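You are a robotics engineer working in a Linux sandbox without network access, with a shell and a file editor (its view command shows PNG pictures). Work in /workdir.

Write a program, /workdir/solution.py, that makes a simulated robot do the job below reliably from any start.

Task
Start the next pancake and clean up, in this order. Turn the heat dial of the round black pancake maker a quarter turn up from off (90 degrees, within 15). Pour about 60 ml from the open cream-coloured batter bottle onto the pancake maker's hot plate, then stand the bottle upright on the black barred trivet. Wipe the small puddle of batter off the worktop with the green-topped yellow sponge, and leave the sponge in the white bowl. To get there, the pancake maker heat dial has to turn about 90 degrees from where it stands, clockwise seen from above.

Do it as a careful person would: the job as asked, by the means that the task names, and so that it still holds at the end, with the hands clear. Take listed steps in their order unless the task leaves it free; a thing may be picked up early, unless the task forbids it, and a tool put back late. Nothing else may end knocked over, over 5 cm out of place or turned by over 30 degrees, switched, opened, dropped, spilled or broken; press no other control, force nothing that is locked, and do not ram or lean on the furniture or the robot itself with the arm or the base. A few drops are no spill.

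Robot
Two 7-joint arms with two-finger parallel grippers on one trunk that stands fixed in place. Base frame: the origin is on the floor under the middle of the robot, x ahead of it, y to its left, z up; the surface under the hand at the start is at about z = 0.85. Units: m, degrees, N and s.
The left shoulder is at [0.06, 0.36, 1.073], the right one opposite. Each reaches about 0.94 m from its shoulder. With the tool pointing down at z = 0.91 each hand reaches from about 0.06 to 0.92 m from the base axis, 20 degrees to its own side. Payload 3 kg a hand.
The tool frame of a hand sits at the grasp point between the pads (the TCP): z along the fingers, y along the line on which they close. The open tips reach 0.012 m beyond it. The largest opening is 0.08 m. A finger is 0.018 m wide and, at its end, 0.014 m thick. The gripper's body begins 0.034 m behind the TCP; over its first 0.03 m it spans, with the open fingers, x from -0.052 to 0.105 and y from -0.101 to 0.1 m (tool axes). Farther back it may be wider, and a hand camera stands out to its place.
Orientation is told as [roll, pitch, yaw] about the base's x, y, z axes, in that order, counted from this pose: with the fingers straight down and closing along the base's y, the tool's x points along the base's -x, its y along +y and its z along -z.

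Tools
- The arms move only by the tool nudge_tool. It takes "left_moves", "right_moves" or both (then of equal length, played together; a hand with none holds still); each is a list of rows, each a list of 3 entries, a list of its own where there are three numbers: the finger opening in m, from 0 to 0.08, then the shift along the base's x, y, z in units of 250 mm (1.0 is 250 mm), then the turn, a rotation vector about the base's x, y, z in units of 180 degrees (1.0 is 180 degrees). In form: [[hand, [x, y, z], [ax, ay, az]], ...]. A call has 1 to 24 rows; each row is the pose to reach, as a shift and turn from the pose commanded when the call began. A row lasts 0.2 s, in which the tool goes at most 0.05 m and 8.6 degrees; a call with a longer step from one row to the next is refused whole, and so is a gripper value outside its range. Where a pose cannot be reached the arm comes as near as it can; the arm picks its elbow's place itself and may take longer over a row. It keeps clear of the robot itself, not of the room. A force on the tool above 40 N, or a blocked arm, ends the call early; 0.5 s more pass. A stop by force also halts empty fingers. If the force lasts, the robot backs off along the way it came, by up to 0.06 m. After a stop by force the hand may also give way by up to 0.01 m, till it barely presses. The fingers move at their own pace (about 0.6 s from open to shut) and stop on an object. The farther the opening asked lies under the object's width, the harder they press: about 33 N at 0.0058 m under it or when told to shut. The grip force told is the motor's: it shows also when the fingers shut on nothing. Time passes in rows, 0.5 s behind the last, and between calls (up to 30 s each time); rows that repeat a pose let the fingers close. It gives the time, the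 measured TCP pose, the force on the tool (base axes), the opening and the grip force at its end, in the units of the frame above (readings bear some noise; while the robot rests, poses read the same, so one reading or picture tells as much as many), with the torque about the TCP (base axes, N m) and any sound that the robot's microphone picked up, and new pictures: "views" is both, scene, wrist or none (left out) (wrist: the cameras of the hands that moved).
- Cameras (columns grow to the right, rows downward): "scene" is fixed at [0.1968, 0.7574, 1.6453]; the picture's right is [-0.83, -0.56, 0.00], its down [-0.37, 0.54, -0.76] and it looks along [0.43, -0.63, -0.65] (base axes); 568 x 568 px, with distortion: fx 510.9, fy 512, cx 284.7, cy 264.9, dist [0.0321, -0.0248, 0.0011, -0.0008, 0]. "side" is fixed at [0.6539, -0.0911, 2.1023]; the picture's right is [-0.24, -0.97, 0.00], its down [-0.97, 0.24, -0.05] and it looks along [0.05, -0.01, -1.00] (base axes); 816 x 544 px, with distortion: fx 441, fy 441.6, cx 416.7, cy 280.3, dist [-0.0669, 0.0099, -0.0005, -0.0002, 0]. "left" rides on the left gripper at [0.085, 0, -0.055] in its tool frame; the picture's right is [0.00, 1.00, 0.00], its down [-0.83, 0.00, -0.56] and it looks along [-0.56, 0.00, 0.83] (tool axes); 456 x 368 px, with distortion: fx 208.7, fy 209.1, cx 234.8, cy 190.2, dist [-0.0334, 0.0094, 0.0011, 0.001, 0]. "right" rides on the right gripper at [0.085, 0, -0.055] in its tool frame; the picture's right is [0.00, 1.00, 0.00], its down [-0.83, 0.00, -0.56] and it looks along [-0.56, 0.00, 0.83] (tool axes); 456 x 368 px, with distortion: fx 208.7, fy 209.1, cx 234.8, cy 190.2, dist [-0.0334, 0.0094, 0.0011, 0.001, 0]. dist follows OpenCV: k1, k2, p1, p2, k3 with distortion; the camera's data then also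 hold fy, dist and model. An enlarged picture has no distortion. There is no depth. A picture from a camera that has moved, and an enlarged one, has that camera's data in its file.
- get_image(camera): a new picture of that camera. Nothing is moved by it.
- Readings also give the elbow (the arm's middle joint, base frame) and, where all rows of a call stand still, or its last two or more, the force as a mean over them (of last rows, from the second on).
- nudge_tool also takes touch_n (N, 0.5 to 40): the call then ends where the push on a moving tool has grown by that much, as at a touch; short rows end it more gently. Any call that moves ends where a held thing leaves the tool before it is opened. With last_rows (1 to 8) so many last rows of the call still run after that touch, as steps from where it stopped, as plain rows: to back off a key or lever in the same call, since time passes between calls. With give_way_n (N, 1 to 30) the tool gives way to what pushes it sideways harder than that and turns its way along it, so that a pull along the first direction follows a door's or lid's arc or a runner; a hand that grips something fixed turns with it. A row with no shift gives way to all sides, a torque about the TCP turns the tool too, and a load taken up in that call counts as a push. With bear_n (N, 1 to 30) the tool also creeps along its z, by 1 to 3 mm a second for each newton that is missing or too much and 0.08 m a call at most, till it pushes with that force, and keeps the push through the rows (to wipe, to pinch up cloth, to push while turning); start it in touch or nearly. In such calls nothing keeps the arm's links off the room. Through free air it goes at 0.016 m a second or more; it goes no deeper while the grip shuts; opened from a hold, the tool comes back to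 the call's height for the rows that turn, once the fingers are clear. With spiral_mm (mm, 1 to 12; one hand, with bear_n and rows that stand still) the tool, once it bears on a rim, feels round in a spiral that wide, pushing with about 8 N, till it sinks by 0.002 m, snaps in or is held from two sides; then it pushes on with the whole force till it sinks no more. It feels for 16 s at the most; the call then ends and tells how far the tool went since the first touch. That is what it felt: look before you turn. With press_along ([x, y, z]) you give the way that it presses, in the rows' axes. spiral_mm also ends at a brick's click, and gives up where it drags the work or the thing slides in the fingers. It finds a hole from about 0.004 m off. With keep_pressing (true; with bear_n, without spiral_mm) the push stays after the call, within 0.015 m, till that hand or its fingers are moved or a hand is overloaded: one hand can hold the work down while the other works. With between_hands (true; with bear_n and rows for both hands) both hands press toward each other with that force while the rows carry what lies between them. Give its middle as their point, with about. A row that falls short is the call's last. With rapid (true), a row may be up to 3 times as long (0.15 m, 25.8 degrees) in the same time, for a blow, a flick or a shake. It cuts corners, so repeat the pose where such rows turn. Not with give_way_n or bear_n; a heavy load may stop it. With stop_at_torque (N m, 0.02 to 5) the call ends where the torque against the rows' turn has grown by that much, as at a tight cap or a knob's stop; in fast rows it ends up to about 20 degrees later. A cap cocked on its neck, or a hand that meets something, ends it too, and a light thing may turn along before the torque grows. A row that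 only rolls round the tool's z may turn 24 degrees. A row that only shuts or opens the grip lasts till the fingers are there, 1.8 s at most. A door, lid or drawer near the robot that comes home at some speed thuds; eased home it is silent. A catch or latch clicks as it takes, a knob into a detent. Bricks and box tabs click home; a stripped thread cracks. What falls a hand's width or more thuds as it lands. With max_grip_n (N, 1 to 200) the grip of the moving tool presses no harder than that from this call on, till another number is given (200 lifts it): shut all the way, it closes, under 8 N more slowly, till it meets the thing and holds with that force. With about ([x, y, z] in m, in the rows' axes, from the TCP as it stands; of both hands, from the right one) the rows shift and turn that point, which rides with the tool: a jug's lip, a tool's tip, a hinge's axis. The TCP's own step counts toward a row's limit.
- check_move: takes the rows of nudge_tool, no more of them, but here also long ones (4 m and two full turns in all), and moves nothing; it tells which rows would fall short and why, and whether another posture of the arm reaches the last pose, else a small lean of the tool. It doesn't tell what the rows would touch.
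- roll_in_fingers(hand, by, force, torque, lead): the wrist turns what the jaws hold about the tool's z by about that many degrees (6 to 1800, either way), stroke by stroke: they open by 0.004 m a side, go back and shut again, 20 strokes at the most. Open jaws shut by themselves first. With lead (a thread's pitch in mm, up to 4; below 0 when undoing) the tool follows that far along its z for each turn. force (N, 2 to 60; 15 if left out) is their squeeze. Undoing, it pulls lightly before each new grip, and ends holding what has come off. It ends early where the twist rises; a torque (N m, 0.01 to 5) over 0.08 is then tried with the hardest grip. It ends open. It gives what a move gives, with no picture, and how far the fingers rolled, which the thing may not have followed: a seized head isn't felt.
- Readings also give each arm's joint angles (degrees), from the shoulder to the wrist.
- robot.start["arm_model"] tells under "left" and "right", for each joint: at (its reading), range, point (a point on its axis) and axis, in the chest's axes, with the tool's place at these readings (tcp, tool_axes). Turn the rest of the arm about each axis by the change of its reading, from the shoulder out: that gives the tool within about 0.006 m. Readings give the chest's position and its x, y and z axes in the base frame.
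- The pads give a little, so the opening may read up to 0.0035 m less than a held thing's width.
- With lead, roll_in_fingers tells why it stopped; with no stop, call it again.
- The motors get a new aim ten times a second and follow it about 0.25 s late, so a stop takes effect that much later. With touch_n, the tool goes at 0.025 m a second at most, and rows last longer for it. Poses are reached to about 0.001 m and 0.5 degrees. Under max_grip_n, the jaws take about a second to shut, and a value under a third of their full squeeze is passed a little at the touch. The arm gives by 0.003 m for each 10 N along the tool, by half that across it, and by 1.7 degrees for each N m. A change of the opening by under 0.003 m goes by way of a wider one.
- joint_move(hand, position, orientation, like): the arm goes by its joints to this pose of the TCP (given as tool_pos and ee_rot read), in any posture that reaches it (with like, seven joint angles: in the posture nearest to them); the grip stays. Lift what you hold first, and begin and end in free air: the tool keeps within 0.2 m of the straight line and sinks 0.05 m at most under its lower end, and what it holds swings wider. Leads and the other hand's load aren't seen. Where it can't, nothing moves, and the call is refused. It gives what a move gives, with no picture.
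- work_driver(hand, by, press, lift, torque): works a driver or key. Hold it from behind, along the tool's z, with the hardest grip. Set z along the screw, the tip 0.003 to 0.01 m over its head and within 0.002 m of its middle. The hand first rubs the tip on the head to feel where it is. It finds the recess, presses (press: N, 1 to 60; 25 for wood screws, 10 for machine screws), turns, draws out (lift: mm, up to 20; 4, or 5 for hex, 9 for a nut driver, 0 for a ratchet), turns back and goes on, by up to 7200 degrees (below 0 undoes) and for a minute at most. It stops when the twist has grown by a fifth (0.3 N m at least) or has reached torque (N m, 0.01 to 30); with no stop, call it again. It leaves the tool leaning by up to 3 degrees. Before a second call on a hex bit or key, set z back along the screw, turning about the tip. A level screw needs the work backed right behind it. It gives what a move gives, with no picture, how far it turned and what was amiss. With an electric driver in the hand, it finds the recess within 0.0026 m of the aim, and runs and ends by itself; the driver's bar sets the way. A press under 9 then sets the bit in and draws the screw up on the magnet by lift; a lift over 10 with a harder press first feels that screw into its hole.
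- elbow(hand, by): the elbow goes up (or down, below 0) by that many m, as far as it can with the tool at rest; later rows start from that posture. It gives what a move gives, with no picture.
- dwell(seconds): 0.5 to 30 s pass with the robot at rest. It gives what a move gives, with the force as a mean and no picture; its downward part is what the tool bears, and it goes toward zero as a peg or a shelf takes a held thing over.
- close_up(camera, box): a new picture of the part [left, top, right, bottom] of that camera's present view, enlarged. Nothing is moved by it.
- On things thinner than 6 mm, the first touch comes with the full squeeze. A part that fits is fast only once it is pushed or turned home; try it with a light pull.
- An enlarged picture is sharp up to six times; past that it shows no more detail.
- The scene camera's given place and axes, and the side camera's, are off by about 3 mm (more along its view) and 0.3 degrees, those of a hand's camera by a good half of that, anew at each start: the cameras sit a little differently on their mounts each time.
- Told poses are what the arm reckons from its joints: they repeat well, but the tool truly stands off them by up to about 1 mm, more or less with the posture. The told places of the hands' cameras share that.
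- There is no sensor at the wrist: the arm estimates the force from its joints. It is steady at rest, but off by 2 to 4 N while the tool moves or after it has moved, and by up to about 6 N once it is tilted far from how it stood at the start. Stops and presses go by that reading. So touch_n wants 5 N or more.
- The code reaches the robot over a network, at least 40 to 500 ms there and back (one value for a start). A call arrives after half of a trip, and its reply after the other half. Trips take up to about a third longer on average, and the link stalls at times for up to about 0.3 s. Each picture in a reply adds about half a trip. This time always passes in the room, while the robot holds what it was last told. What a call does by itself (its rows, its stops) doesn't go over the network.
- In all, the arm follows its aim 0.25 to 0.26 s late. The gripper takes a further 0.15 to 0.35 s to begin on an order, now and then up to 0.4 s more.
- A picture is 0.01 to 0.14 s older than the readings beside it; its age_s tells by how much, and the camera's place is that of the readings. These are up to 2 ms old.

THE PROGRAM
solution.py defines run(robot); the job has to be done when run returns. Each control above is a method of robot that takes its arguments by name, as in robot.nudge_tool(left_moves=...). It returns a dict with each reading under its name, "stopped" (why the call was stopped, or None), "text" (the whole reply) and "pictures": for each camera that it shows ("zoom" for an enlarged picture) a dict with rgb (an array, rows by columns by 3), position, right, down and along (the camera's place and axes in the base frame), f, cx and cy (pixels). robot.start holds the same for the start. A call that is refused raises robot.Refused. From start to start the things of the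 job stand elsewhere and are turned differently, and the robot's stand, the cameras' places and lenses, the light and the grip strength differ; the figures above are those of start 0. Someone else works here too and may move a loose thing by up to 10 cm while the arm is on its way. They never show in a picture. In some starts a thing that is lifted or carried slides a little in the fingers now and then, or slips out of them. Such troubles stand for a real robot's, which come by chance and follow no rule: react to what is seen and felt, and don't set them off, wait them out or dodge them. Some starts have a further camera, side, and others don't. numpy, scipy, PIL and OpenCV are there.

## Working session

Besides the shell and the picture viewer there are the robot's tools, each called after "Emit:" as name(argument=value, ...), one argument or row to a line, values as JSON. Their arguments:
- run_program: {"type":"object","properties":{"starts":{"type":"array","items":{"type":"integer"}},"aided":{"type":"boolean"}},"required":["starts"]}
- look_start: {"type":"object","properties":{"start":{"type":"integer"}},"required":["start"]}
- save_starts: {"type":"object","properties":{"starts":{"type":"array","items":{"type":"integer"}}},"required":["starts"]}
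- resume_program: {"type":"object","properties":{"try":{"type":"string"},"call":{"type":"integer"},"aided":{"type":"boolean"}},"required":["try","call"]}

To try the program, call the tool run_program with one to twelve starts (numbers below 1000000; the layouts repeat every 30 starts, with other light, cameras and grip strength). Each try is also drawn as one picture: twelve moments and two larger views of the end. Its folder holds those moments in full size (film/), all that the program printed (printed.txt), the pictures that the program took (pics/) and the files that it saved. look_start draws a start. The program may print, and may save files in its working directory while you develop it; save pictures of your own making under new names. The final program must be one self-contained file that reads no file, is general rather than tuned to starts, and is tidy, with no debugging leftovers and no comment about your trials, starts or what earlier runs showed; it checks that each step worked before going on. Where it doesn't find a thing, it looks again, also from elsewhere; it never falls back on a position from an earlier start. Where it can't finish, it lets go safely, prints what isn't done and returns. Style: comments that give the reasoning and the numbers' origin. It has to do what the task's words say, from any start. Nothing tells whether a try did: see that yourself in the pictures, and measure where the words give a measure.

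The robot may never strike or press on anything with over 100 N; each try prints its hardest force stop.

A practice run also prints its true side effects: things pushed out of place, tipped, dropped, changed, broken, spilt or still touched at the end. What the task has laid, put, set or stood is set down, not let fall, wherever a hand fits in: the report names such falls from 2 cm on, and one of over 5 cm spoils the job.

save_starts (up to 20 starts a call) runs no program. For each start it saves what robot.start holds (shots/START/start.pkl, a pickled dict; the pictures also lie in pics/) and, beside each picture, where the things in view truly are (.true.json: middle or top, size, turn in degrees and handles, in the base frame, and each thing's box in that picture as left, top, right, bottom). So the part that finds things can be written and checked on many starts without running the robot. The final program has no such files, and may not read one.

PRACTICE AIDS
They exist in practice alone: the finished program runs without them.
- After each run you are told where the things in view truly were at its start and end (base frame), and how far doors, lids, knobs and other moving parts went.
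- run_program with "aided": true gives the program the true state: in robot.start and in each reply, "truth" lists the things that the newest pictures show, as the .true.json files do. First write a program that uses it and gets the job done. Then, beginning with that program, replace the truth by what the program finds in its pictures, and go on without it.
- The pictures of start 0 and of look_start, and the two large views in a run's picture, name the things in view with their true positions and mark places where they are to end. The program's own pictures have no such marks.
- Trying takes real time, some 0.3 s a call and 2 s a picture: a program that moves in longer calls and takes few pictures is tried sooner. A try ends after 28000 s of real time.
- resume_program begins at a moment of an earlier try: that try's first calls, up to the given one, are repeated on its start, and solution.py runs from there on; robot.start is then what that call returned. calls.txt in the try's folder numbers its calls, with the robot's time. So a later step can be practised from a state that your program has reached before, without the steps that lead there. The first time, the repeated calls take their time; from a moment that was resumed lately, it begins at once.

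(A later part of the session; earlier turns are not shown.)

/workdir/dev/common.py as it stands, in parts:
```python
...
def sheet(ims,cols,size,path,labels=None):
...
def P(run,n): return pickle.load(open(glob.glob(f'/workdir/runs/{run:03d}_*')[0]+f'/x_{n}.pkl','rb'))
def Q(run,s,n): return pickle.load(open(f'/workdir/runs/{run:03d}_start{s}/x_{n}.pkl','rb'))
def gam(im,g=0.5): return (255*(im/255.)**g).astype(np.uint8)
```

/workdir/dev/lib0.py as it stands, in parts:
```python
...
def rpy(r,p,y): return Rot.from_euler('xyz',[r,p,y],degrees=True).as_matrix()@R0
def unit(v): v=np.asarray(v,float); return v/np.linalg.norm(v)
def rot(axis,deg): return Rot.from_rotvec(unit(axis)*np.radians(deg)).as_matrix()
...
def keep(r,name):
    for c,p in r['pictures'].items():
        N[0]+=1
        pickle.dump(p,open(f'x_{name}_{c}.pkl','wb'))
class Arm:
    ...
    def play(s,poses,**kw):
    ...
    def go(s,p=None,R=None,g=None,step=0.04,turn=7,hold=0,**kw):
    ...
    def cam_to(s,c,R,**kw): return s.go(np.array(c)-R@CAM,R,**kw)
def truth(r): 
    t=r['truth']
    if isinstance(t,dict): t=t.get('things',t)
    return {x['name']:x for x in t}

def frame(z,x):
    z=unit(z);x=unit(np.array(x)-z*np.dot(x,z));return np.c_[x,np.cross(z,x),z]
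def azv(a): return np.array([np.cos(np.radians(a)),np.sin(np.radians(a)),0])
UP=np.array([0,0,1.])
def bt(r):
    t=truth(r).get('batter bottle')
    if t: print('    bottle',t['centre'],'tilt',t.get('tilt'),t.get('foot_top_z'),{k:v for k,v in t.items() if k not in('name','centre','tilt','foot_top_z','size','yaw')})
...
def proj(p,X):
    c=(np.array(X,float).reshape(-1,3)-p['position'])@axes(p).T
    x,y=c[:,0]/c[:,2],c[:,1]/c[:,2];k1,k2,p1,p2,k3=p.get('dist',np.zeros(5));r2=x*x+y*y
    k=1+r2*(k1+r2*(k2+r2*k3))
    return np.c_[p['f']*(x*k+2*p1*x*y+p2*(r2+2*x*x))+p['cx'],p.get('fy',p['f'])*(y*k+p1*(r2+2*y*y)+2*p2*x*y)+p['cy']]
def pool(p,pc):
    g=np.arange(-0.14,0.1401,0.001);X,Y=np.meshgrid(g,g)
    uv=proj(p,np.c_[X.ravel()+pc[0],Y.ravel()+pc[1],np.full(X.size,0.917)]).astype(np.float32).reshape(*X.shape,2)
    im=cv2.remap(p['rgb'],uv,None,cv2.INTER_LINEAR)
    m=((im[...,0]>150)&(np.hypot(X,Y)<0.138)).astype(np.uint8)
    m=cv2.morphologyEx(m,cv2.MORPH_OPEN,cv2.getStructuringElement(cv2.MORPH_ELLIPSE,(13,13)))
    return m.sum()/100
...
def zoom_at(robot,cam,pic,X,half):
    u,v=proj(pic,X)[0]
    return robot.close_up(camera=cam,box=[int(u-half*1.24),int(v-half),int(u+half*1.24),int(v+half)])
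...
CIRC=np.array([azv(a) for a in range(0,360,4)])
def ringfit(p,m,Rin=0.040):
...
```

Emit:
resume_program(
  try="007_start0",
  call=14,
)

```text
start 0: the program ran to its end; ended at 99 s after 36 calls; force stops 0; side effects: batter is still touched; sponge was laid on the spill, not wiped over it; picture: runs/010_start0/film.png
truly, at the start (base frame, m): pancake maker heat dial middle [0.506, 0.342, 0.894], turned to 0.0 degrees (shut 0.0, open 180.0); batter bottle middle [0.541, 0.017, 0.956], turned -113.0 degrees; pancake maker middle [0.659, 0.295, 0.883], turned 163.0 degrees; trivet middle [0.447, -0.428, 0.859], turned 113.0 degrees; sponge middle [0.447, -0.233, 0.866]; cereal bowl middle [0.909, -0.358, 0.884], turned 102.0 degrees; pancake middle [0.756, -0.1, 0.86]; dinner plate middle [0.755, -0.1, 0.861], turned 180.0 degrees
truly, at the end (base frame, m): pancake maker heat dial middle [0.506, 0.342, 0.894], turned to 90.2 degrees (shut 0.0, open 180.0); batter bottle middle [0.681, 0.249, 1.051], turned -88.0 degrees; pancake maker middle [0.659, 0.295, 0.883], turned 163.0 degrees; trivet middle [0.447, -0.428, 0.859], turned 113.0 degrees; sponge middle [0.447, -0.233, 0.866]; cereal bowl middle [0.909, -0.358, 0.884], turned 102.0 degrees; bottle cap middle [0.93, 0.08, 0.859], turned -180.0 degrees; pancake middle [0.756, -0.1, 0.86]; dinner plate middle [0.755, -0.1, 0.861], turned 180.0 degrees
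truly, parts that move: pancake maker heat dial turns from 0 (shut) to 180 (open) degrees: 0 at the start, 0 to 90.2 on the way, 90.2 at the end
 33.1 F [-0.5 -0.8 -1.8] M [0.06 0.35 0.36] q [36.3, 35.6, 15.9, 95.4, -124.3, 64.9, -133.7]
88 tilt 88.1 area 21.46
t=62.4 right at [0.6577 0.151  1.0391] err 1.0mm 0.1deg open 0.0768 gf 32.5 F [-1.3 -0.7 -1. ] M [0.03 0.42 0.38] q [36.4, 35.8, 15.8, 95.4, -124.4, 65.1, -133.9]
88.5 tilt 88.5 area 41.79
t=68.2 right at [0.6582 0.1484 1.0392] err 0.8mm 0.0deg open 0.0768 gf 33.0 F [-1.1  0.9 -1. ] M [0.08 0.42 0.22] q [28.0, 37.3, 26.1, 96.4, -128.4, 68.8, -47.6]
area 54.16
t=70.0 right at [0.6581 0.2477 1.0396] err 0.7mm 0.1deg open 0.0768 gf 33.4 F [-1.3 -0.7 -1.5] M [-0.01  0.34  0.44] q [35.9, 52.2, 28.4, 73.4, -127.1, 70.5, -58.5]
t=71.8 left at [0.6932 0.286  1.1739] err 1.4mm 0.3deg open 0.0796 gf 0.0 F [-0.1  1.5  1. ] M [-0.11 -0.02 -0.02] q [2.4, 22.4, -7.5, 75.1, 33.5, 97.2, 65.3]
t=73.1 left at [0.6934 0.2857 1.129 ] err 1.2mm 0.3deg open 0.0796 gf 0.0 F [-0.3  1.5  0. ] M [-0.25  0.1   0.07] q [2.8, 22.3, -7.4, 81.6, 33.5, 91.6, 62.2]
t=75.5 left at [0.6931 0.4455 1.1631] err 1.5mm 0.2deg open 0.0796 gf 0.0 F [-0.2  0.   1.3] M [-0.04  0.16  0.01] q [-9.7, 30.0, -11.1, 64.1, 32.4, 107.5, 53.8]
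t=83.0 right at [0.6579 0.1508 1.0401] err 0.3mm 0.2deg open 0.0768 gf 32.6 F [-0.8 -0.1 -1.5] M [0.08 0.34 0.4 ] q [36.7, 35.6, 15.4, 95.5, -124.2, 64.8, -135.1]
89.5 tilt 89.7 area 74.55
t=84.5 right at [0.6574 0.1515 1.0391] err 1.1mm 0.1deg open 0.0768 gf 32.4 F [-0.7 -0.6 -1.2] M [0.08 0.34 0.46] q [36.9, 35.7, 15.3, 95.4, -124.2, 65.0, -135.4]
90 tilt 90.1 area 76.91
t=85.8 right at [0.6583 0.152  1.0395] err 0.8mm 0.2deg open 0.0768 gf 32.5 F [-0.9  0.  -0.8] M [0.04 0.33 0.35] q [36.9, 35.9, 15.2, 95.1, -124.3, 65.0, -135.9]
90.5 tilt 90.5 area 114.82
t=91.6 right at [0.6579 0.1486 1.0391] err 1.0mm 0.2deg open 0.0768 gf 32.6 F [-0.3 -0.7 -1.2] M [0.04 0.26 0.46] q [28.5, 37.2, 25.5, 96.4, -128.2, 68.9, -47.6]
area 138.02
t=93.4 right at [0.6578 0.2483 1.0388] err 1.2mm 0.2deg open 0.0768 gf 32.7 F [-2.  -0.7 -1.2] M [0.02 0.41 0.56] q [36.5, 52.3, 27.6, 73.1, -126.7, 70.5, -58.5]
t=95.2 left at [0.6936 0.2866 1.1742] err 1.4mm 0.3deg open 0.0796 gf 0.1 F [0.2 0.8 1. ] M [-0.06  0.07 -0.05] q [1.6, 22.4, -6.6, 75.0, 33.2, 97.1, 65.4]
t=96.4 left at [0.6937 0.2861 1.1288] err 1.0mm 0.3deg open 0.0796 gf 0.1 F [0.3 0.1 0.9] M [ 0.04  0.11 -0.02] q [4.5, 22.5, -9.6, 81.4, 34.2, 92.0, 61.8]
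t=98.9 left at [0.6934 0.4466 1.1625] err 1.6mm 0.3deg open 0.0796 gf 0.1 F [-0.5  1.  -0.9] M [-0.14  0.12  0.14] q [-8.5, 30.3, -13.2, 63.9, 33.3, 107.9, 53.4]
```

```bash
cd /workdir; grep -v "^t=" runs/010_start0/printed.txt | cut -c1-200; cd dev;  python3 -c "
from common import Q,load,sheet,gam
from lib0 import *
ims=[]
for n in ('l0','l1','l2'):
  p=Q(10,0,n+'_zoom');m=p['position']-UP*0.065
  x,y,s,v=ringfit(p,m);print(m,x,y,s,v)
  im=gam(p['rgb']).copy()
  for u in np.r_[proj(p,x+CIRC[::4]*0.019),proj(p,y+CIRC[::4]*0.04)]: cv2.circle(im,tuple(u.round().astype(int).tolist()),1,(255,0,0),-1)
  ims.append(im)
ims+=[Q(10,0,n+'_left')['rgb'] for n in('l1e','l2e')]
sheet(ims,3,(600,490),'../view/a.png')
"
```

```text
88 tilt 88.1 area 21.46
88.5 tilt 88.5 area 41.79
area 54.16
89.5 tilt 89.7 area 74.55
90 tilt 90.1 area 76.91
90.5 tilt 90.5 area 114.82
area 138.02
[0.679  0.2479 1.1577] [0.67869926 0.25002498 1.15682991] [0.67756046 0.24874106 1.01918611] 0.10031802404017308 392.6763569287344
[0.6794 0.2484 1.1577] [0.67931668 0.2493571  1.15689885] [0.67848747 0.2484655  1.01880743] 0.14682709512784295 390.3124449932244
[0.6795 0.2485 1.1574] [0.67892718 0.24973772 1.15625268] [0.67827454 0.2483979  1.00998722] 0.11982065704898931 347.14521973648664
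```

View /workdir/view/a.png

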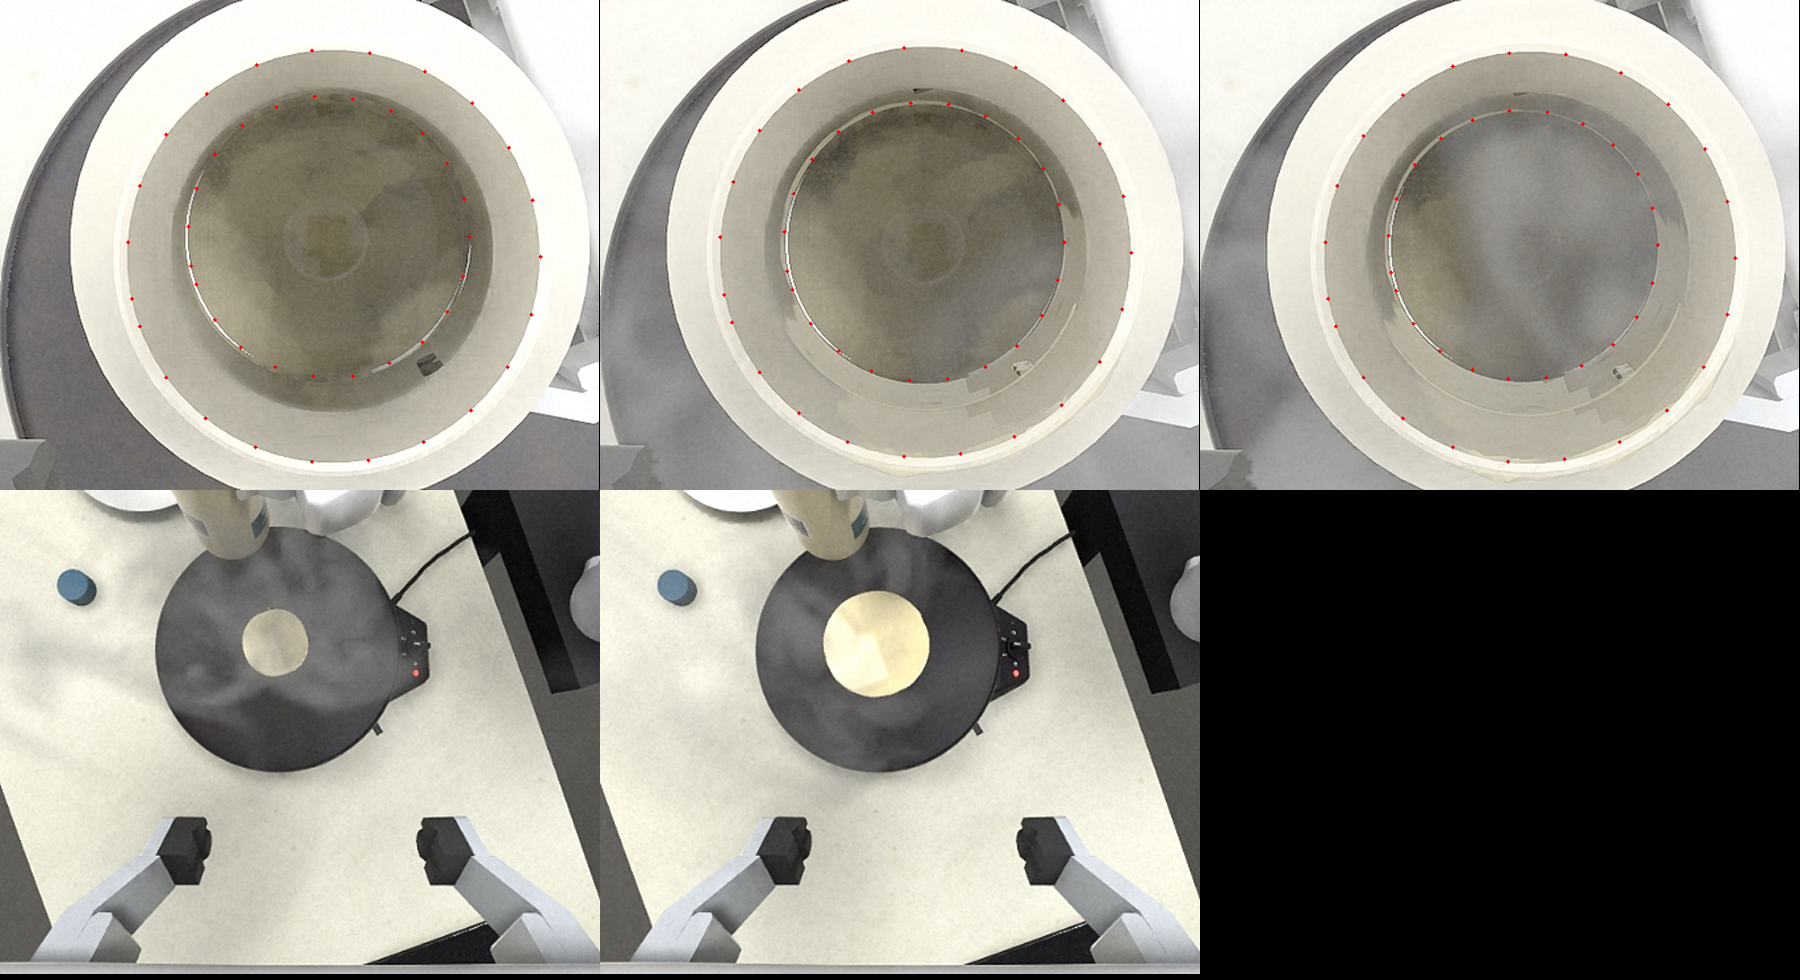

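```bash
cd /workdir; for d in runs/00[5-9]* runs/010*; do echo $d $(stat -c %y $d/solution.py | cut -c12-19) $(stat -c %y $d/printed.txt | cut -c12-19) $(stat -c %y $d/film.png | cut -c12-19) $(stat -c %w $d | cut -c12-19); done; ls -l --time-style=full-iso runs/010_start0/*.pkl | awk '{print $7,$9}' | sort; cd dev; python3 -c "
from common import Q,load,sheet,gam
from lib0 import *
rows=[]
for n in ('l0','l1','l2'):
  p=Q(10,0,n+'_zoom');m=p['position']-UP*0.065
  x,y,s,v=ringfit(p,m)
  c=p['position'];y=c+(y-c)*(c[2]-1.015)/(c[2]-y[2])
  A,Rr=np.meshgrid(np.radians(np.arange(0,360,0.25)),np.arange(0.035,0.045,0.00004))
  uv=proj(p,np.c_[y[0]+(Rr*np.cos(A)).ravel(),y[1]+(Rr*np.sin(A)).ravel(),np.full(A.size,y[2])]).astype(np.float32).reshape(*A.shape,2)
  im=cv2.remap(gam(p['rgb']),uv,None,cv2.INTER_CUBIC);im[::25,::12]=(255,0,0);im[-2:]=0;rows.append(im)
cv2.imwrite('../view/a.png',np.vstack(rows)[...,::-1])
"
```

```text
runs/005_start0 14:38:13 14:40:15 00:00:00 14:38:13
runs/005_start4 14:38:15 14:40:15 00:00:00 14:38:15
runs/006_start0 14:42:49 14:44:22 00:00:00 14:42:49
runs/006_start4 14:42:53 14:44:26 00:00:00 14:42:53
runs/007_start0 14:45:36 14:52:06 00:00:00 14:45:36
runs/008_start0 15:01:15 15:16:26 00:00:00 15:01:15
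runs/009_start0 15:26:47 15:27:00 00:00:00 15:26:47
runs/009_start1 15:26:49 15:27:01 00:00:00 15:26:49
runs/009_start2 15:26:49 15:27:01 00:00:00 15:26:49
runs/009_start5 15:26:49 15:27:01 00:00:00 15:26:49
runs/010_start0 15:31:55 15:39:30 00:00:00 15:31:55
15:32:50.950206518 runs/010_start0/x_l0_zoom.pkl
15:33:28.464763638 runs/010_start0/x_l1_88_left.pkl
15:33:45.501805595 runs/010_start0/x_l1_88.5_left.pkl
15:35:17.731268142 runs/010_start0/x_l1e_left.pkl
15:35:34.901786890 runs/010_start0/x_l1_zoom.pkl
15:36:33.485682011 runs/010_start0/x_l2_89.5_left.pkl
15:37:00.575091498 runs/010_start0/x_l2_90_left.pkl
15:37:38.430696170 runs/010_start0/x_l2_90.5_left.pkl
15:39:08.445427192 runs/010_start0/x_l2e_left.pkl
15:39:27.074252386 runs/010_start0/x_l2_zoom.pkl
```

View /workdir/view/a.png

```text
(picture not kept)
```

```bash
cd /workdir/dev; python3 -c "
from common import *
L=[(7,'t89'),(7,'t90'),(7,'t91'),(8,'t89_20'),(8,'t90_1'),(8,'t90_3'),(8,'t90_10'),(8,'t91_1'),(8,'t91_3'),(8,'t92_1'),(8,'t92_3'),(8,'t92_10')]
ims=[P(r,k+'_left')['rgb'][140:290,170:300] for r,k in L]
M=[(10,k) for k in ('l1_88','l1_88.5','l2_89.5','l2_90','l2_90.5')]
ims+=[P(r,k+'_left')['rgb'][10:160,140:270] for r,k in M]
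sheet(ims,6,(312,360),'../view/a.png',L+M)
"
```

```text
(no output)
```

View /workdir/view/a.png

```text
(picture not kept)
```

```bash
cd /workdir; cat > dev/e8.py <<'E'
def run(robot):
    rng=np.random.default_rng(int(robot.start['left_tool_pos'][0]*1e4))
    A1=rng.uniform(60,150);DL=rng.uniform(-0.5,0.7)
    T=truth(robot.start)
    L=Arm(robot,'left');A=Arm(robot,'right')
    ax=unit([0.38,-0.12,-0.92]);pv=np.array([0.508,0.341,0.888])
    R=frame(ax,azv(253))
    L.go(pv-ax*0.2,R,0.03)
    L.go(pv-ax*0.05)
    r=L.go(pv-ax*0.0195,step=0.01)
    r=L.go(g=0,max_grip_n=15)
    r=L.go(R=rot(ax,90)@R,turn=8)
    L.go(g=0.03,max_grip_n=200)
    r=L.go(pv-ax*0.12)
    pc=np.array([0.659,0.295,0.916])+azv(-17)*0.023
    RL=rpy(0,34,70);watch=pc+[0,0.1,0.34]
    L.cam_to(watch,RL,g=0.08)
    c=np.array([0.541,0.017,0.945])
    z=azv(-25);R=frame(z,UP)
    A.go([0.5,-0.15,1.2],rpy(0,0,110))
    A.go(c-z*0.08+UP*0.2,R,0.08)
    r=A.go(c-z*0.08,views='wrist');keep(r,'pre');bt(r)
    c[:2]=truth(r)['batter bottle']['centre'][:2]
    A.go(c-z*0.07)
    r=A.go(c-z*0.022,step=0.01)
    r=A.go(g=0,hold=2)
    r=A.go(A.p+UP*0.1,step=0.015,views='wrist');keep(r,'held');bt(r)
    az=0;z=azv(az);R=frame(z,UP);dd=azv(az+90)
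    def pose(th):
        p=pc-dd*0.135-z*0.03;p[2]=1.04
        return p,rot(z,-th)@R
    r=A.go(*pose(0),step=0.025,views='wrist');bt(r)
    m=np.array(truth(r)['batter bottle']['centre'])+UP*0.106
    def level(n):
        L.cam_to(m+UP*0.11,RL)
        r=L.cam_to(m+UP*0.06,RL,views='wrist')
        r=zoom_at(robot,'left',r['pictures']['left'],m,56);keep(r,n)
    level('l0');L.cam_to(watch,RL)
    A.play([(*pose(a),0) for a in np.r_[5:81:5,83,85]])
    for a in np.arange(85.5,95,0.5):
        r=A.go(*pose(a),turn=1);mm=rpy(*r['right_ee_rot']);t=r['t']
        r=robot.get_image(camera='left');keep(r,f'p_{a}');ar=pool(r['pictures']['left'],pc);print('#',t,a,'tilt',np.degrees(np.arccos(mm[2,0])).round(2),'area',ar)
        if ar>A1 or A.open<0.05: break
    A.play([(*pose(a),0) for a in np.r_[a-3:0:-6,0]])
    r=robot.get_image(camera='left');print('# area',pool(r['pictures']['left'],pc));keep(r,'l1e')
    level('l1');L.cam_to(watch,RL)
    a+=DL
    r=A.play([(*pose(x),0) for x in np.r_[np.linspace(6,a-3,15),a-1,[a]*8]]);mm=rpy(*r['right_ee_rot'])
    print('#',r['t'],'second',a,'tilt',np.degrees(np.arccos(mm[2,0])).round(2))
    A.play([(*pose(a),0) for a in np.r_[a-3:0:-6,0]])
    r=robot.get_image(camera='left');print('# area',pool(r['pictures']['left'],pc));keep(r,'l2e')
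    level('l2')
    print('\n'*2500)
E
cat dev/lib0.py dev/e8.py > solution.py
```

```text
(no output)
```

Emit:
run_program(
  starts=[30,60,90,120,150,180,210,240],
  aided=true,
)

```text
start 30: the program ran to its end; ended at 95 s after 63 calls; force stops 0; side effects: batter is still touched; sponge was laid on the spill, not wiped over it; picture: runs/011_start30/film.png
truly, at the start (base frame, m): pancake maker heat dial middle [0.506, 0.342, 0.894], turned to 0.0 degrees (shut 0.0, open 180.0); batter bottle middle [0.541, 0.017, 0.956], turned -113.0 degrees; pancake maker middle [0.659, 0.295, 0.883], turned 163.0 degrees; trivet middle [0.447, -0.428, 0.859], turned 113.0 degrees; sponge middle [0.447, -0.233, 0.866]; cereal bowl middle [0.909, -0.358, 0.884], turned 102.0 degrees
truly, at the end (base frame, m): pancake maker heat dial middle [0.506, 0.342, 0.894], turned to 90.0 degrees (shut 0.0, open 180.0); batter bottle middle [0.674, 0.154, 1.051], turned -87.0 degrees; pancake maker middle [0.659, 0.295, 0.883], turned 163.0 degrees; trivet middle [0.447, -0.428, 0.859], turned 113.0 degrees; sponge middle [0.447, -0.233, 0.866]; cereal bowl middle [0.909, -0.358, 0.884], turned 102.0 degrees; pancake middle [0.756, -0.1, 0.86]; dinner plate middle [0.755, -0.1, 0.861], turned 180.0 degrees; bottle cap middle [0.93, 0.08, 0.859], turned -180.0 degrees
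truly, parts that move: pancake maker heat dial turns from 0 (shut) to 180 (open) degrees: 0 at the start, 0 to 90.1 on the way, 90 at the end

start 60: the program ran to its end; ended at 100 s after 61 calls; force stops 0; side effects: batter is still touched; sponge was laid on the spill, not wiped over it; picture: runs/011_start60/film.png
truly, at the start (base frame, m): pancake maker heat dial middle [0.506, 0.342, 0.894], turned to 0.0 degrees (shut 0.0, open 180.0); batter bottle middle [0.541, 0.017, 0.956], turned -113.0 degrees; pancake maker middle [0.659, 0.295, 0.883], turned 163.0 degrees; trivet middle [0.447, -0.428, 0.859], turned 113.0 degrees; sponge middle [0.447, -0.233, 0.866]; cereal bowl middle [0.909, -0.358, 0.884], turned 102.0 degrees
truly, at the end (base frame, m): pancake maker heat dial middle [0.506, 0.342, 0.894], turned to 90.2 degrees (shut 0.0, open 180.0); batter bottle middle [0.673, 0.153, 1.051], turned -88.0 degrees; pancake maker middle [0.659, 0.295, 0.883], turned 163.0 degrees; trivet middle [0.447, -0.428, 0.859], turned 113.0 degrees; sponge middle [0.447, -0.233, 0.866]; cereal bowl middle [0.909, -0.358, 0.884], turned 102.0 degrees; pancake middle [0.756, -0.1, 0.86]; dinner plate middle [0.755, -0.1, 0.861], turned 180.0 degrees; bottle cap middle [0.93, 0.08, 0.859], turned -180.0 degrees
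truly, parts that move: pancake maker heat dial turns from 0 (shut) to 180 (open) degrees: 0 at the start, 0 to 90.3 on the way, 90.2 at the end

start 90: the program ran to its end; ended at 81 s after 61 calls; force stops 0; side effects: batter is still touched; sponge was laid on the spill, not wiped over it; picture: runs/011_start90/film.png
truly, at the start (base frame, m): pancake maker heat dial middle [0.506, 0.342, 0.894], turned to 0.0 degrees (shut 0.0, open 180.0); batter bottle middle [0.541, 0.017, 0.956], turned -113.0 degrees; pancake maker middle [0.659, 0.295, 0.883], turned 163.0 degrees; trivet middle [0.447, -0.428, 0.859], turned 113.0 degrees; sponge middle [0.447, -0.233, 0.866]; cereal bowl middle [0.909, -0.358, 0.884], turned 102.0 degrees; pancake middle [0.756, -0.1, 0.86]; dinner plate middle [0.755, -0.1, 0.861], turned 180.0 degrees
truly, at the end (base frame, m): pancake maker heat dial middle [0.506, 0.342, 0.894], turned to 90.1 degrees (shut 0.0, open 180.0); batter bottle middle [0.673, 0.153, 1.051], turned -88.0 degrees; pancake maker middle [0.659, 0.295, 0.883], turned 163.0 degrees; trivet middle [0.447, -0.428, 0.859], turned 113.0 degrees; sponge middle [0.447, -0.233, 0.866]; cereal bowl middle [0.909, -0.358, 0.884], turned 102.0 degrees; pancake middle [0.756, -0.1, 0.86]; dinner plate middle [0.755, -0.1, 0.861], turned 180.0 degrees; bottle cap middle [0.93, 0.08, 0.859], turned -180.0 degrees
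truly, parts that move: pancake maker heat dial turns from 0 (shut) to 180 (open) degrees: 0 at the start, 0 to 90.2 on the way, 90.1 at the end

start 120: the program ran to its end; ended at 77 s after 63 calls; force stops 0; side effects: batter is still touched; sponge was laid on the spill, not wiped over it; picture: runs/011_start120/film.png
truly, at the start (base frame, m): pancake maker heat dial middle [0.506, 0.341, 0.894], turned to 0.0 degrees (shut 0.0, open 180.0); batter bottle middle [0.541, 0.017, 0.956], turned -113.0 degrees; pancake maker middle [0.659, 0.295, 0.883], turned 163.0 degrees; trivet middle [0.447, -0.428, 0.859], turned 113.0 degrees; sponge middle [0.447, -0.233, 0.866]; cereal bowl middle [0.909, -0.358, 0.884], turned 102.0 degrees; pancake middle [0.756, -0.1, 0.86]; dinner plate middle [0.755, -0.1, 0.861], turned 180.0 degrees; bottle cap middle [0.93, 0.08, 0.859], turned 180.0 degrees
truly, at the end (base frame, m): pancake maker heat dial middle [0.506, 0.341, 0.894], turned to 90.2 degrees (shut 0.0, open 180.0); batter bottle middle [0.673, 0.153, 1.051], turned -88.0 degrees; pancake maker middle [0.659, 0.295, 0.883], turned 163.0 degrees; trivet middle [0.447, -0.428, 0.859], turned 113.0 degrees; sponge middle [0.447, -0.233, 0.866]; cereal bowl middle [0.909, -0.358, 0.884], turned 102.0 degrees; pancake middle [0.756, -0.1, 0.86]; dinner plate middle [0.755, -0.1, 0.861], turned 180.0 degrees; bottle cap middle [0.93, 0.08, 0.859], turned 180.0 degrees
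truly, parts that move: pancake maker heat dial turns from 0 (shut) to 180 (open) degrees: 0 at the start, 0 to 90.3 on the way, 90.2 at the end

start 150: the program ran to its end; ended at 87 s after 63 calls; force stops 0; side effects: batter is still touched; sponge was laid on the spill, not wiped over it; picture: runs/011_start150/film.png
truly, at the start (base frame, m): pancake maker heat dial middle [0.506, 0.342, 0.894], turned to 0.0 degrees (shut 0.0, open 180.0); batter bottle middle [0.541, 0.017, 0.956], turned -113.0 degrees; pancake maker middle [0.659, 0.295, 0.883], turned 163.0 degrees; trivet middle [0.447, -0.428, 0.859], turned 113.0 degrees; sponge middle [0.447, -0.233, 0.866]; cereal bowl middle [0.909, -0.358, 0.884], turned 102.0 degrees; bottle cap middle [0.93, 0.08, 0.859], turned -180.0 degrees; pancake middle [0.756, -0.1, 0.86]; dinner plate middle [0.755, -0.1, 0.861], turned 180.0 degrees
truly, at the end (base frame, m): pancake maker heat dial middle [0.506, 0.342, 0.894], turned to 90.0 degrees (shut 0.0, open 180.0); batter bottle middle [0.674, 0.154, 1.051], turned -87.0 degrees; pancake maker middle [0.659, 0.295, 0.883], turned 163.0 degrees; trivet middle [0.447, -0.428, 0.859], turned 113.0 degrees; sponge middle [0.447, -0.233, 0.866]; cereal bowl middle [0.909, -0.358, 0.884], turned 102.0 degrees; pancake middle [0.756, -0.1, 0.86]; dinner plate middle [0.755, -0.1, 0.861], turned 180.0 degrees; bottle cap middle [0.93, 0.08, 0.859], turned -180.0 degrees
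truly, parts that move: pancake maker heat dial turns from 0 (shut) to 180 (open) degrees: 0 at the start, 0 to 90 on the way, 90 at the end

start 180: the program ran to its end; ended at 82 s after 61 calls; force stops 0; side effects: batter is still touched; sponge was laid on the spill, not wiped over it; picture: runs/011_start180/film.png
truly, at the start (base frame, m): pancake maker heat dial middle [0.506, 0.341, 0.894], turned to 0.0 degrees (shut 0.0, open 180.0); batter bottle middle [0.541, 0.017, 0.956], turned -113.0 degrees; pancake maker middle [0.659, 0.295, 0.883], turned 163.0 degrees; trivet middle [0.447, -0.428, 0.859], turned 113.0 degrees; sponge middle [0.447, -0.233, 0.866]; cereal bowl middle [0.909, -0.358, 0.884], turned 102.0 degrees
truly, at the end (base frame, m): pancake maker heat dial middle [0.506, 0.341, 0.894], turned to 90.1 degrees (shut 0.0, open 180.0); batter bottle middle [0.674, 0.155, 1.051], turned -88.0 degrees; pancake maker middle [0.659, 0.295, 0.883], turned 163.0 degrees; trivet middle [0.447, -0.428, 0.859], turned 113.0 degrees; sponge middle [0.447, -0.233, 0.866]; cereal bowl middle [0.909, -0.358, 0.884], turned 102.0 degrees; pancake middle [0.756, -0.1, 0.86]; dinner plate middle [0.755, -0.1, 0.861], turned 180.0 degrees; bottle cap middle [0.93, 0.08, 0.859], turned 180.0 degrees
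truly, parts that move: pancake maker heat dial turns from 0 (shut) to 180 (open) degrees: 0 at the start, 0 to 90.1 on the way, 90.1 at the end

start 210: the program ran to its end; ended at 79 s after 63 calls; force stops 0; side effects: batter is still touched; sponge was laid on the spill, not wiped over it; picture: runs/011_start210/film.png
truly, at the start (base frame, m): pancake maker heat dial middle [0.506, 0.342, 0.894], turned to 0.0 degrees (shut 0.0, open 180.0); batter bottle middle [0.541, 0.017, 0.956], turned -113.0 degrees; pancake maker middle [0.659, 0.295, 0.883], turned 163.0 degrees; trivet middle [0.447, -0.428, 0.859], turned 113.0 degrees; sponge middle [0.447, -0.233, 0.866]; cereal bowl middle [0.909, -0.358, 0.884], turned 102.0 degrees
truly, at the end (base frame, m): pancake maker heat dial middle [0.506, 0.342, 0.894], turned to 90.3 degrees (shut 0.0, open 180.0); batter bottle middle [0.673, 0.153, 1.051], turned -88.0 degrees; pancake maker middle [0.659, 0.295, 0.883], turned 163.0 degrees; trivet middle [0.447, -0.428, 0.859], turned 113.0 degrees; sponge middle [0.447, -0.233, 0.866]; cereal bowl middle [0.909, -0.358, 0.884], turned 102.0 degrees; pancake middle [0.756, -0.1, 0.86]; dinner plate middle [0.755, -0.1, 0.861], turned 180.0 degrees; bottle cap middle [0.93, 0.08, 0.859], turned -180.0 degrees
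truly, parts that move: pancake maker heat dial turns from 0 (shut) to 180 (open) degrees: 0 at the start, 0 to 90.3 on the way, 90.3 at the end

start 240: the program ran to its end; ended at 100 s after 59 calls; force stops 0; side effects: batter is still touched; sponge was laid on the spill, not wiped over it; picture: runs/011_start240/film.png
truly, at the start (base frame, m): pancake maker heat dial middle [0.506, 0.342, 0.894], turned to 0.0 degrees (shut 0.0, open 180.0); batter bottle middle [0.541, 0.017, 0.956], turned -113.0 degrees; pancake maker middle [0.659, 0.295, 0.883], turned 163.0 degrees; trivet middle [0.447, -0.428, 0.859], turned 113.0 degrees; sponge middle [0.447, -0.233, 0.866]; cereal bowl middle [0.909, -0.358, 0.884], turned 102.0 degrees; pancake middle [0.756, -0.1, 0.86]; dinner plate middle [0.755, -0.1, 0.861], turned 180.0 degrees
truly, at the end (base frame, m): pancake maker heat dial middle [0.505, 0.342, 0.894], turned to 90.4 degrees (shut 0.0, open 180.0); batter bottle middle [0.673, 0.153, 1.051], turned -88.0 degrees; pancake maker middle [0.659, 0.295, 0.883], turned 163.0 degrees; trivet middle [0.447, -0.428, 0.859], turned 113.0 degrees; sponge middle [0.447, -0.233, 0.866]; cereal bowl middle [0.909, -0.358, 0.884], turned 102.0 degrees; pancake middle [0.756, -0.1, 0.86]; dinner plate middle [0.755, -0.1, 0.861], turned 180.0 degrees; bottle cap middle [0.93, 0.08, 0.859], turned -180.0 degrees
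truly, parts that move: pancake maker heat dial turns from 0 (shut) to 180 (open) degrees: 0 at the start, 0 to 90.4 on the way, 90.4 at the end
```

```bash
cd /workdir; for d in runs/011*; do echo $d $(stat -c %y $d/solution.py | cut -c12-19) $(stat -c %y $d/printed.txt | cut -c12-19); grep "EXTRA\|STOP" $d/printed.txt | cut -c1-200; grep "bottle" $d/printed.txt | cut -c12-42 | tr '\n' ' '; grep " right" $d/printed.txt | tail -1 | grep -o "open.*F"; grep "^#" $d/printed.txt | awk '{if($2=="area") printf "[%s] ",$3; else if($3=="second") printf "2nd %s ",$6; else printf "%s:%s:%d ",$2,$5,$7} END{print ""}'; done
```

```text
runs/011_start120 15:52:10 15:58:50
[0.541, 0.017, 0.956] tilt 0 [0 [0.542, 0.016, 1.056] tilt 0 [0 [0.673, 0.153, 1.05] tilt 0 [0. open 0.0776 gf 32.7 F
44.4:85.2:16 45.2:85.9:17 46.0:86.2:18 46.9:86.9:19 47.7:87.4:20 48.6:88.1:22 49.5:88.4:22 50.3:88.7:23 51.1:89.4:23 52.0:90.0:24 52.8:90.6:27 53.7:90.9:28 54.5:91.2:27 55.4:92.0:37 56.2:92.4:122 [168.88] 2nd 92.4 [167.22] 
runs/011_start150 15:52:12 15:59:59
[0.541, 0.017, 0.956] tilt 0 [0 [0.541, 0.017, 1.056] tilt 0 [0 [0.673, 0.153, 1.05] tilt 0 [0. open 0.0774 gf 23.7 F
48.6:85.4:16 49.7:85.8:17 50.9:86.4:18 52.0:87.0:20 53.2:87.4:22 54.4:87.8:23 55.5:88.6:22 56.7:89.0:24 57.8:89.3:24 59.0:90.0:27 60.1:90.6:26 61.3:90.9:28 62.5:91.7:72 63.6:92.1:139 64.8:92.5:199 [227.83] 2nd 92.6 [244.14] 
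runs/011_start180 15:53:02 16:00:19
[0.541, 0.017, 0.956] tilt 0 [0 [0.542, 0.017, 1.056] tilt 0 [0 [0.674, 0.155, 1.052] tilt 1 [0 open 0.0766 gf 25.2 F
46.8:85.3:16 47.8:85.9:18 48.8:86.6:23 49.8:87.2:23 50.8:87.5:21 51.8:88.2:25 52.8:88.5:22 53.8:88.8:24 54.8:89.4:27 55.8:89.7:27 56.8:90.6:29 57.8:90.9:30 58.8:91.6:62 59.8:92.0:135 [187.59] 2nd 91.7 [190.45] 
runs/011_start210 15:52:12 15:59:07
[0.541, 0.017, 0.956] tilt 0 [0 [0.542, 0.016, 1.056] tilt 0 [0 [0.673, 0.152, 1.051] tilt 0 [0 open 0.0775 gf 32.9 F
44.2:85.6:12 45.0:85.9:12 45.9:86.6:13 46.7:87.2:14 47.5:87.4:15 48.4:88.1:16 49.2:88.7:18 50.0:89.0:17 50.9:89.6:19 51.7:90.3:19 52.5:90.2:20 53.3:91.0:21 54.2:91.7:28 55.0:92.1:97 55.8:92.6:148 [191.1] 2nd 92.3 [193.66] 
runs/011_start240 15:52:12 15:59:54
[0.541, 0.017, 0.956] tilt 0 [0 [0.541, 0.017, 1.056] tilt 0 [0 [0.672, 0.153, 1.051] tilt 0 [0 open 0.0774 gf 34.7 F
52.9:85.4:17 54.7:86.1:17 56.3:86.3:18 58.0:87.0:20 59.7:87.6:21 61.4:87.8:22 63.1:88.5:21 64.8:89.1:22 66.5:89.4:25 68.2:90.0:26 69.9:90.6:29 71.6:90.9:25 73.3:91.6:72 [141.49] 2nd 91.4 [147.13] 
runs/011_start30 15:53:02 16:01:43
[0.541, 0.017, 0.956] tilt 0 [0 [0.541, 0.017, 1.055] tilt 0 [0 [0.673, 0.154, 1.05] tilt 0 [0. open 0.0769 gf 29.6 F
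50.6:85.4:11 52.0:85.7:12 53.4:86.3:12 54.8:86.9:14 56.1:87.5:14 57.8:87.8:16 59.1:88.5:16 60.5:89.1:17 61.8:89.4:17 63.2:90.1:18 64.7:90.4:18 66.0:90.7:19 67.5:91.6:56 68.9:92.0:121 70.3:92.7:140 [267.38] 2nd 92.7 [303.55] 
runs/011_start60 15:53:02 16:01:25
[0.541, 0.017, 0.956] tilt 0 [0 [0.541, 0.017, 1.056] tilt 0 [0 [0.673, 0.152, 1.051] tilt 0 [0 open 0.0779 gf 31.1 F
52.5:85.6:15 54.1:85.9:15 55.8:86.5:17 57.3:86.8:17 58.9:87.5:18 60.5:87.8:19 62.1:88.4:19 63.7:89.0:20 65.3:89.6:22 66.9:89.9:22 68.5:90.5:22 70.0:90.8:24 71.6:91.5:65 73.2:92.0:138 [193.76] 2nd 92.5 [201.23] 
runs/011_start90 15:53:03 16:00:11
[0.541, 0.017, 0.956] tilt 0 [0 [0.541, 0.016, 1.055] tilt 0 [0 [0.673, 0.152, 1.05] tilt 0 [0. open 0.0777 gf 21.0 F
46.5:85.7:10 47.4:85.7:10 48.4:86.3:11 49.3:87.2:13 50.3:87.8:15 51.2:87.8:14 52.2:88.4:16 53.2:88.9:17 54.1:89.5:17 55.1:90.1:19 56.0:90.5:18 57.0:91.1:20 58.0:91.7:37 58.9:92.2:108 [172.1] 2nd 92.1 [172.03] 
```

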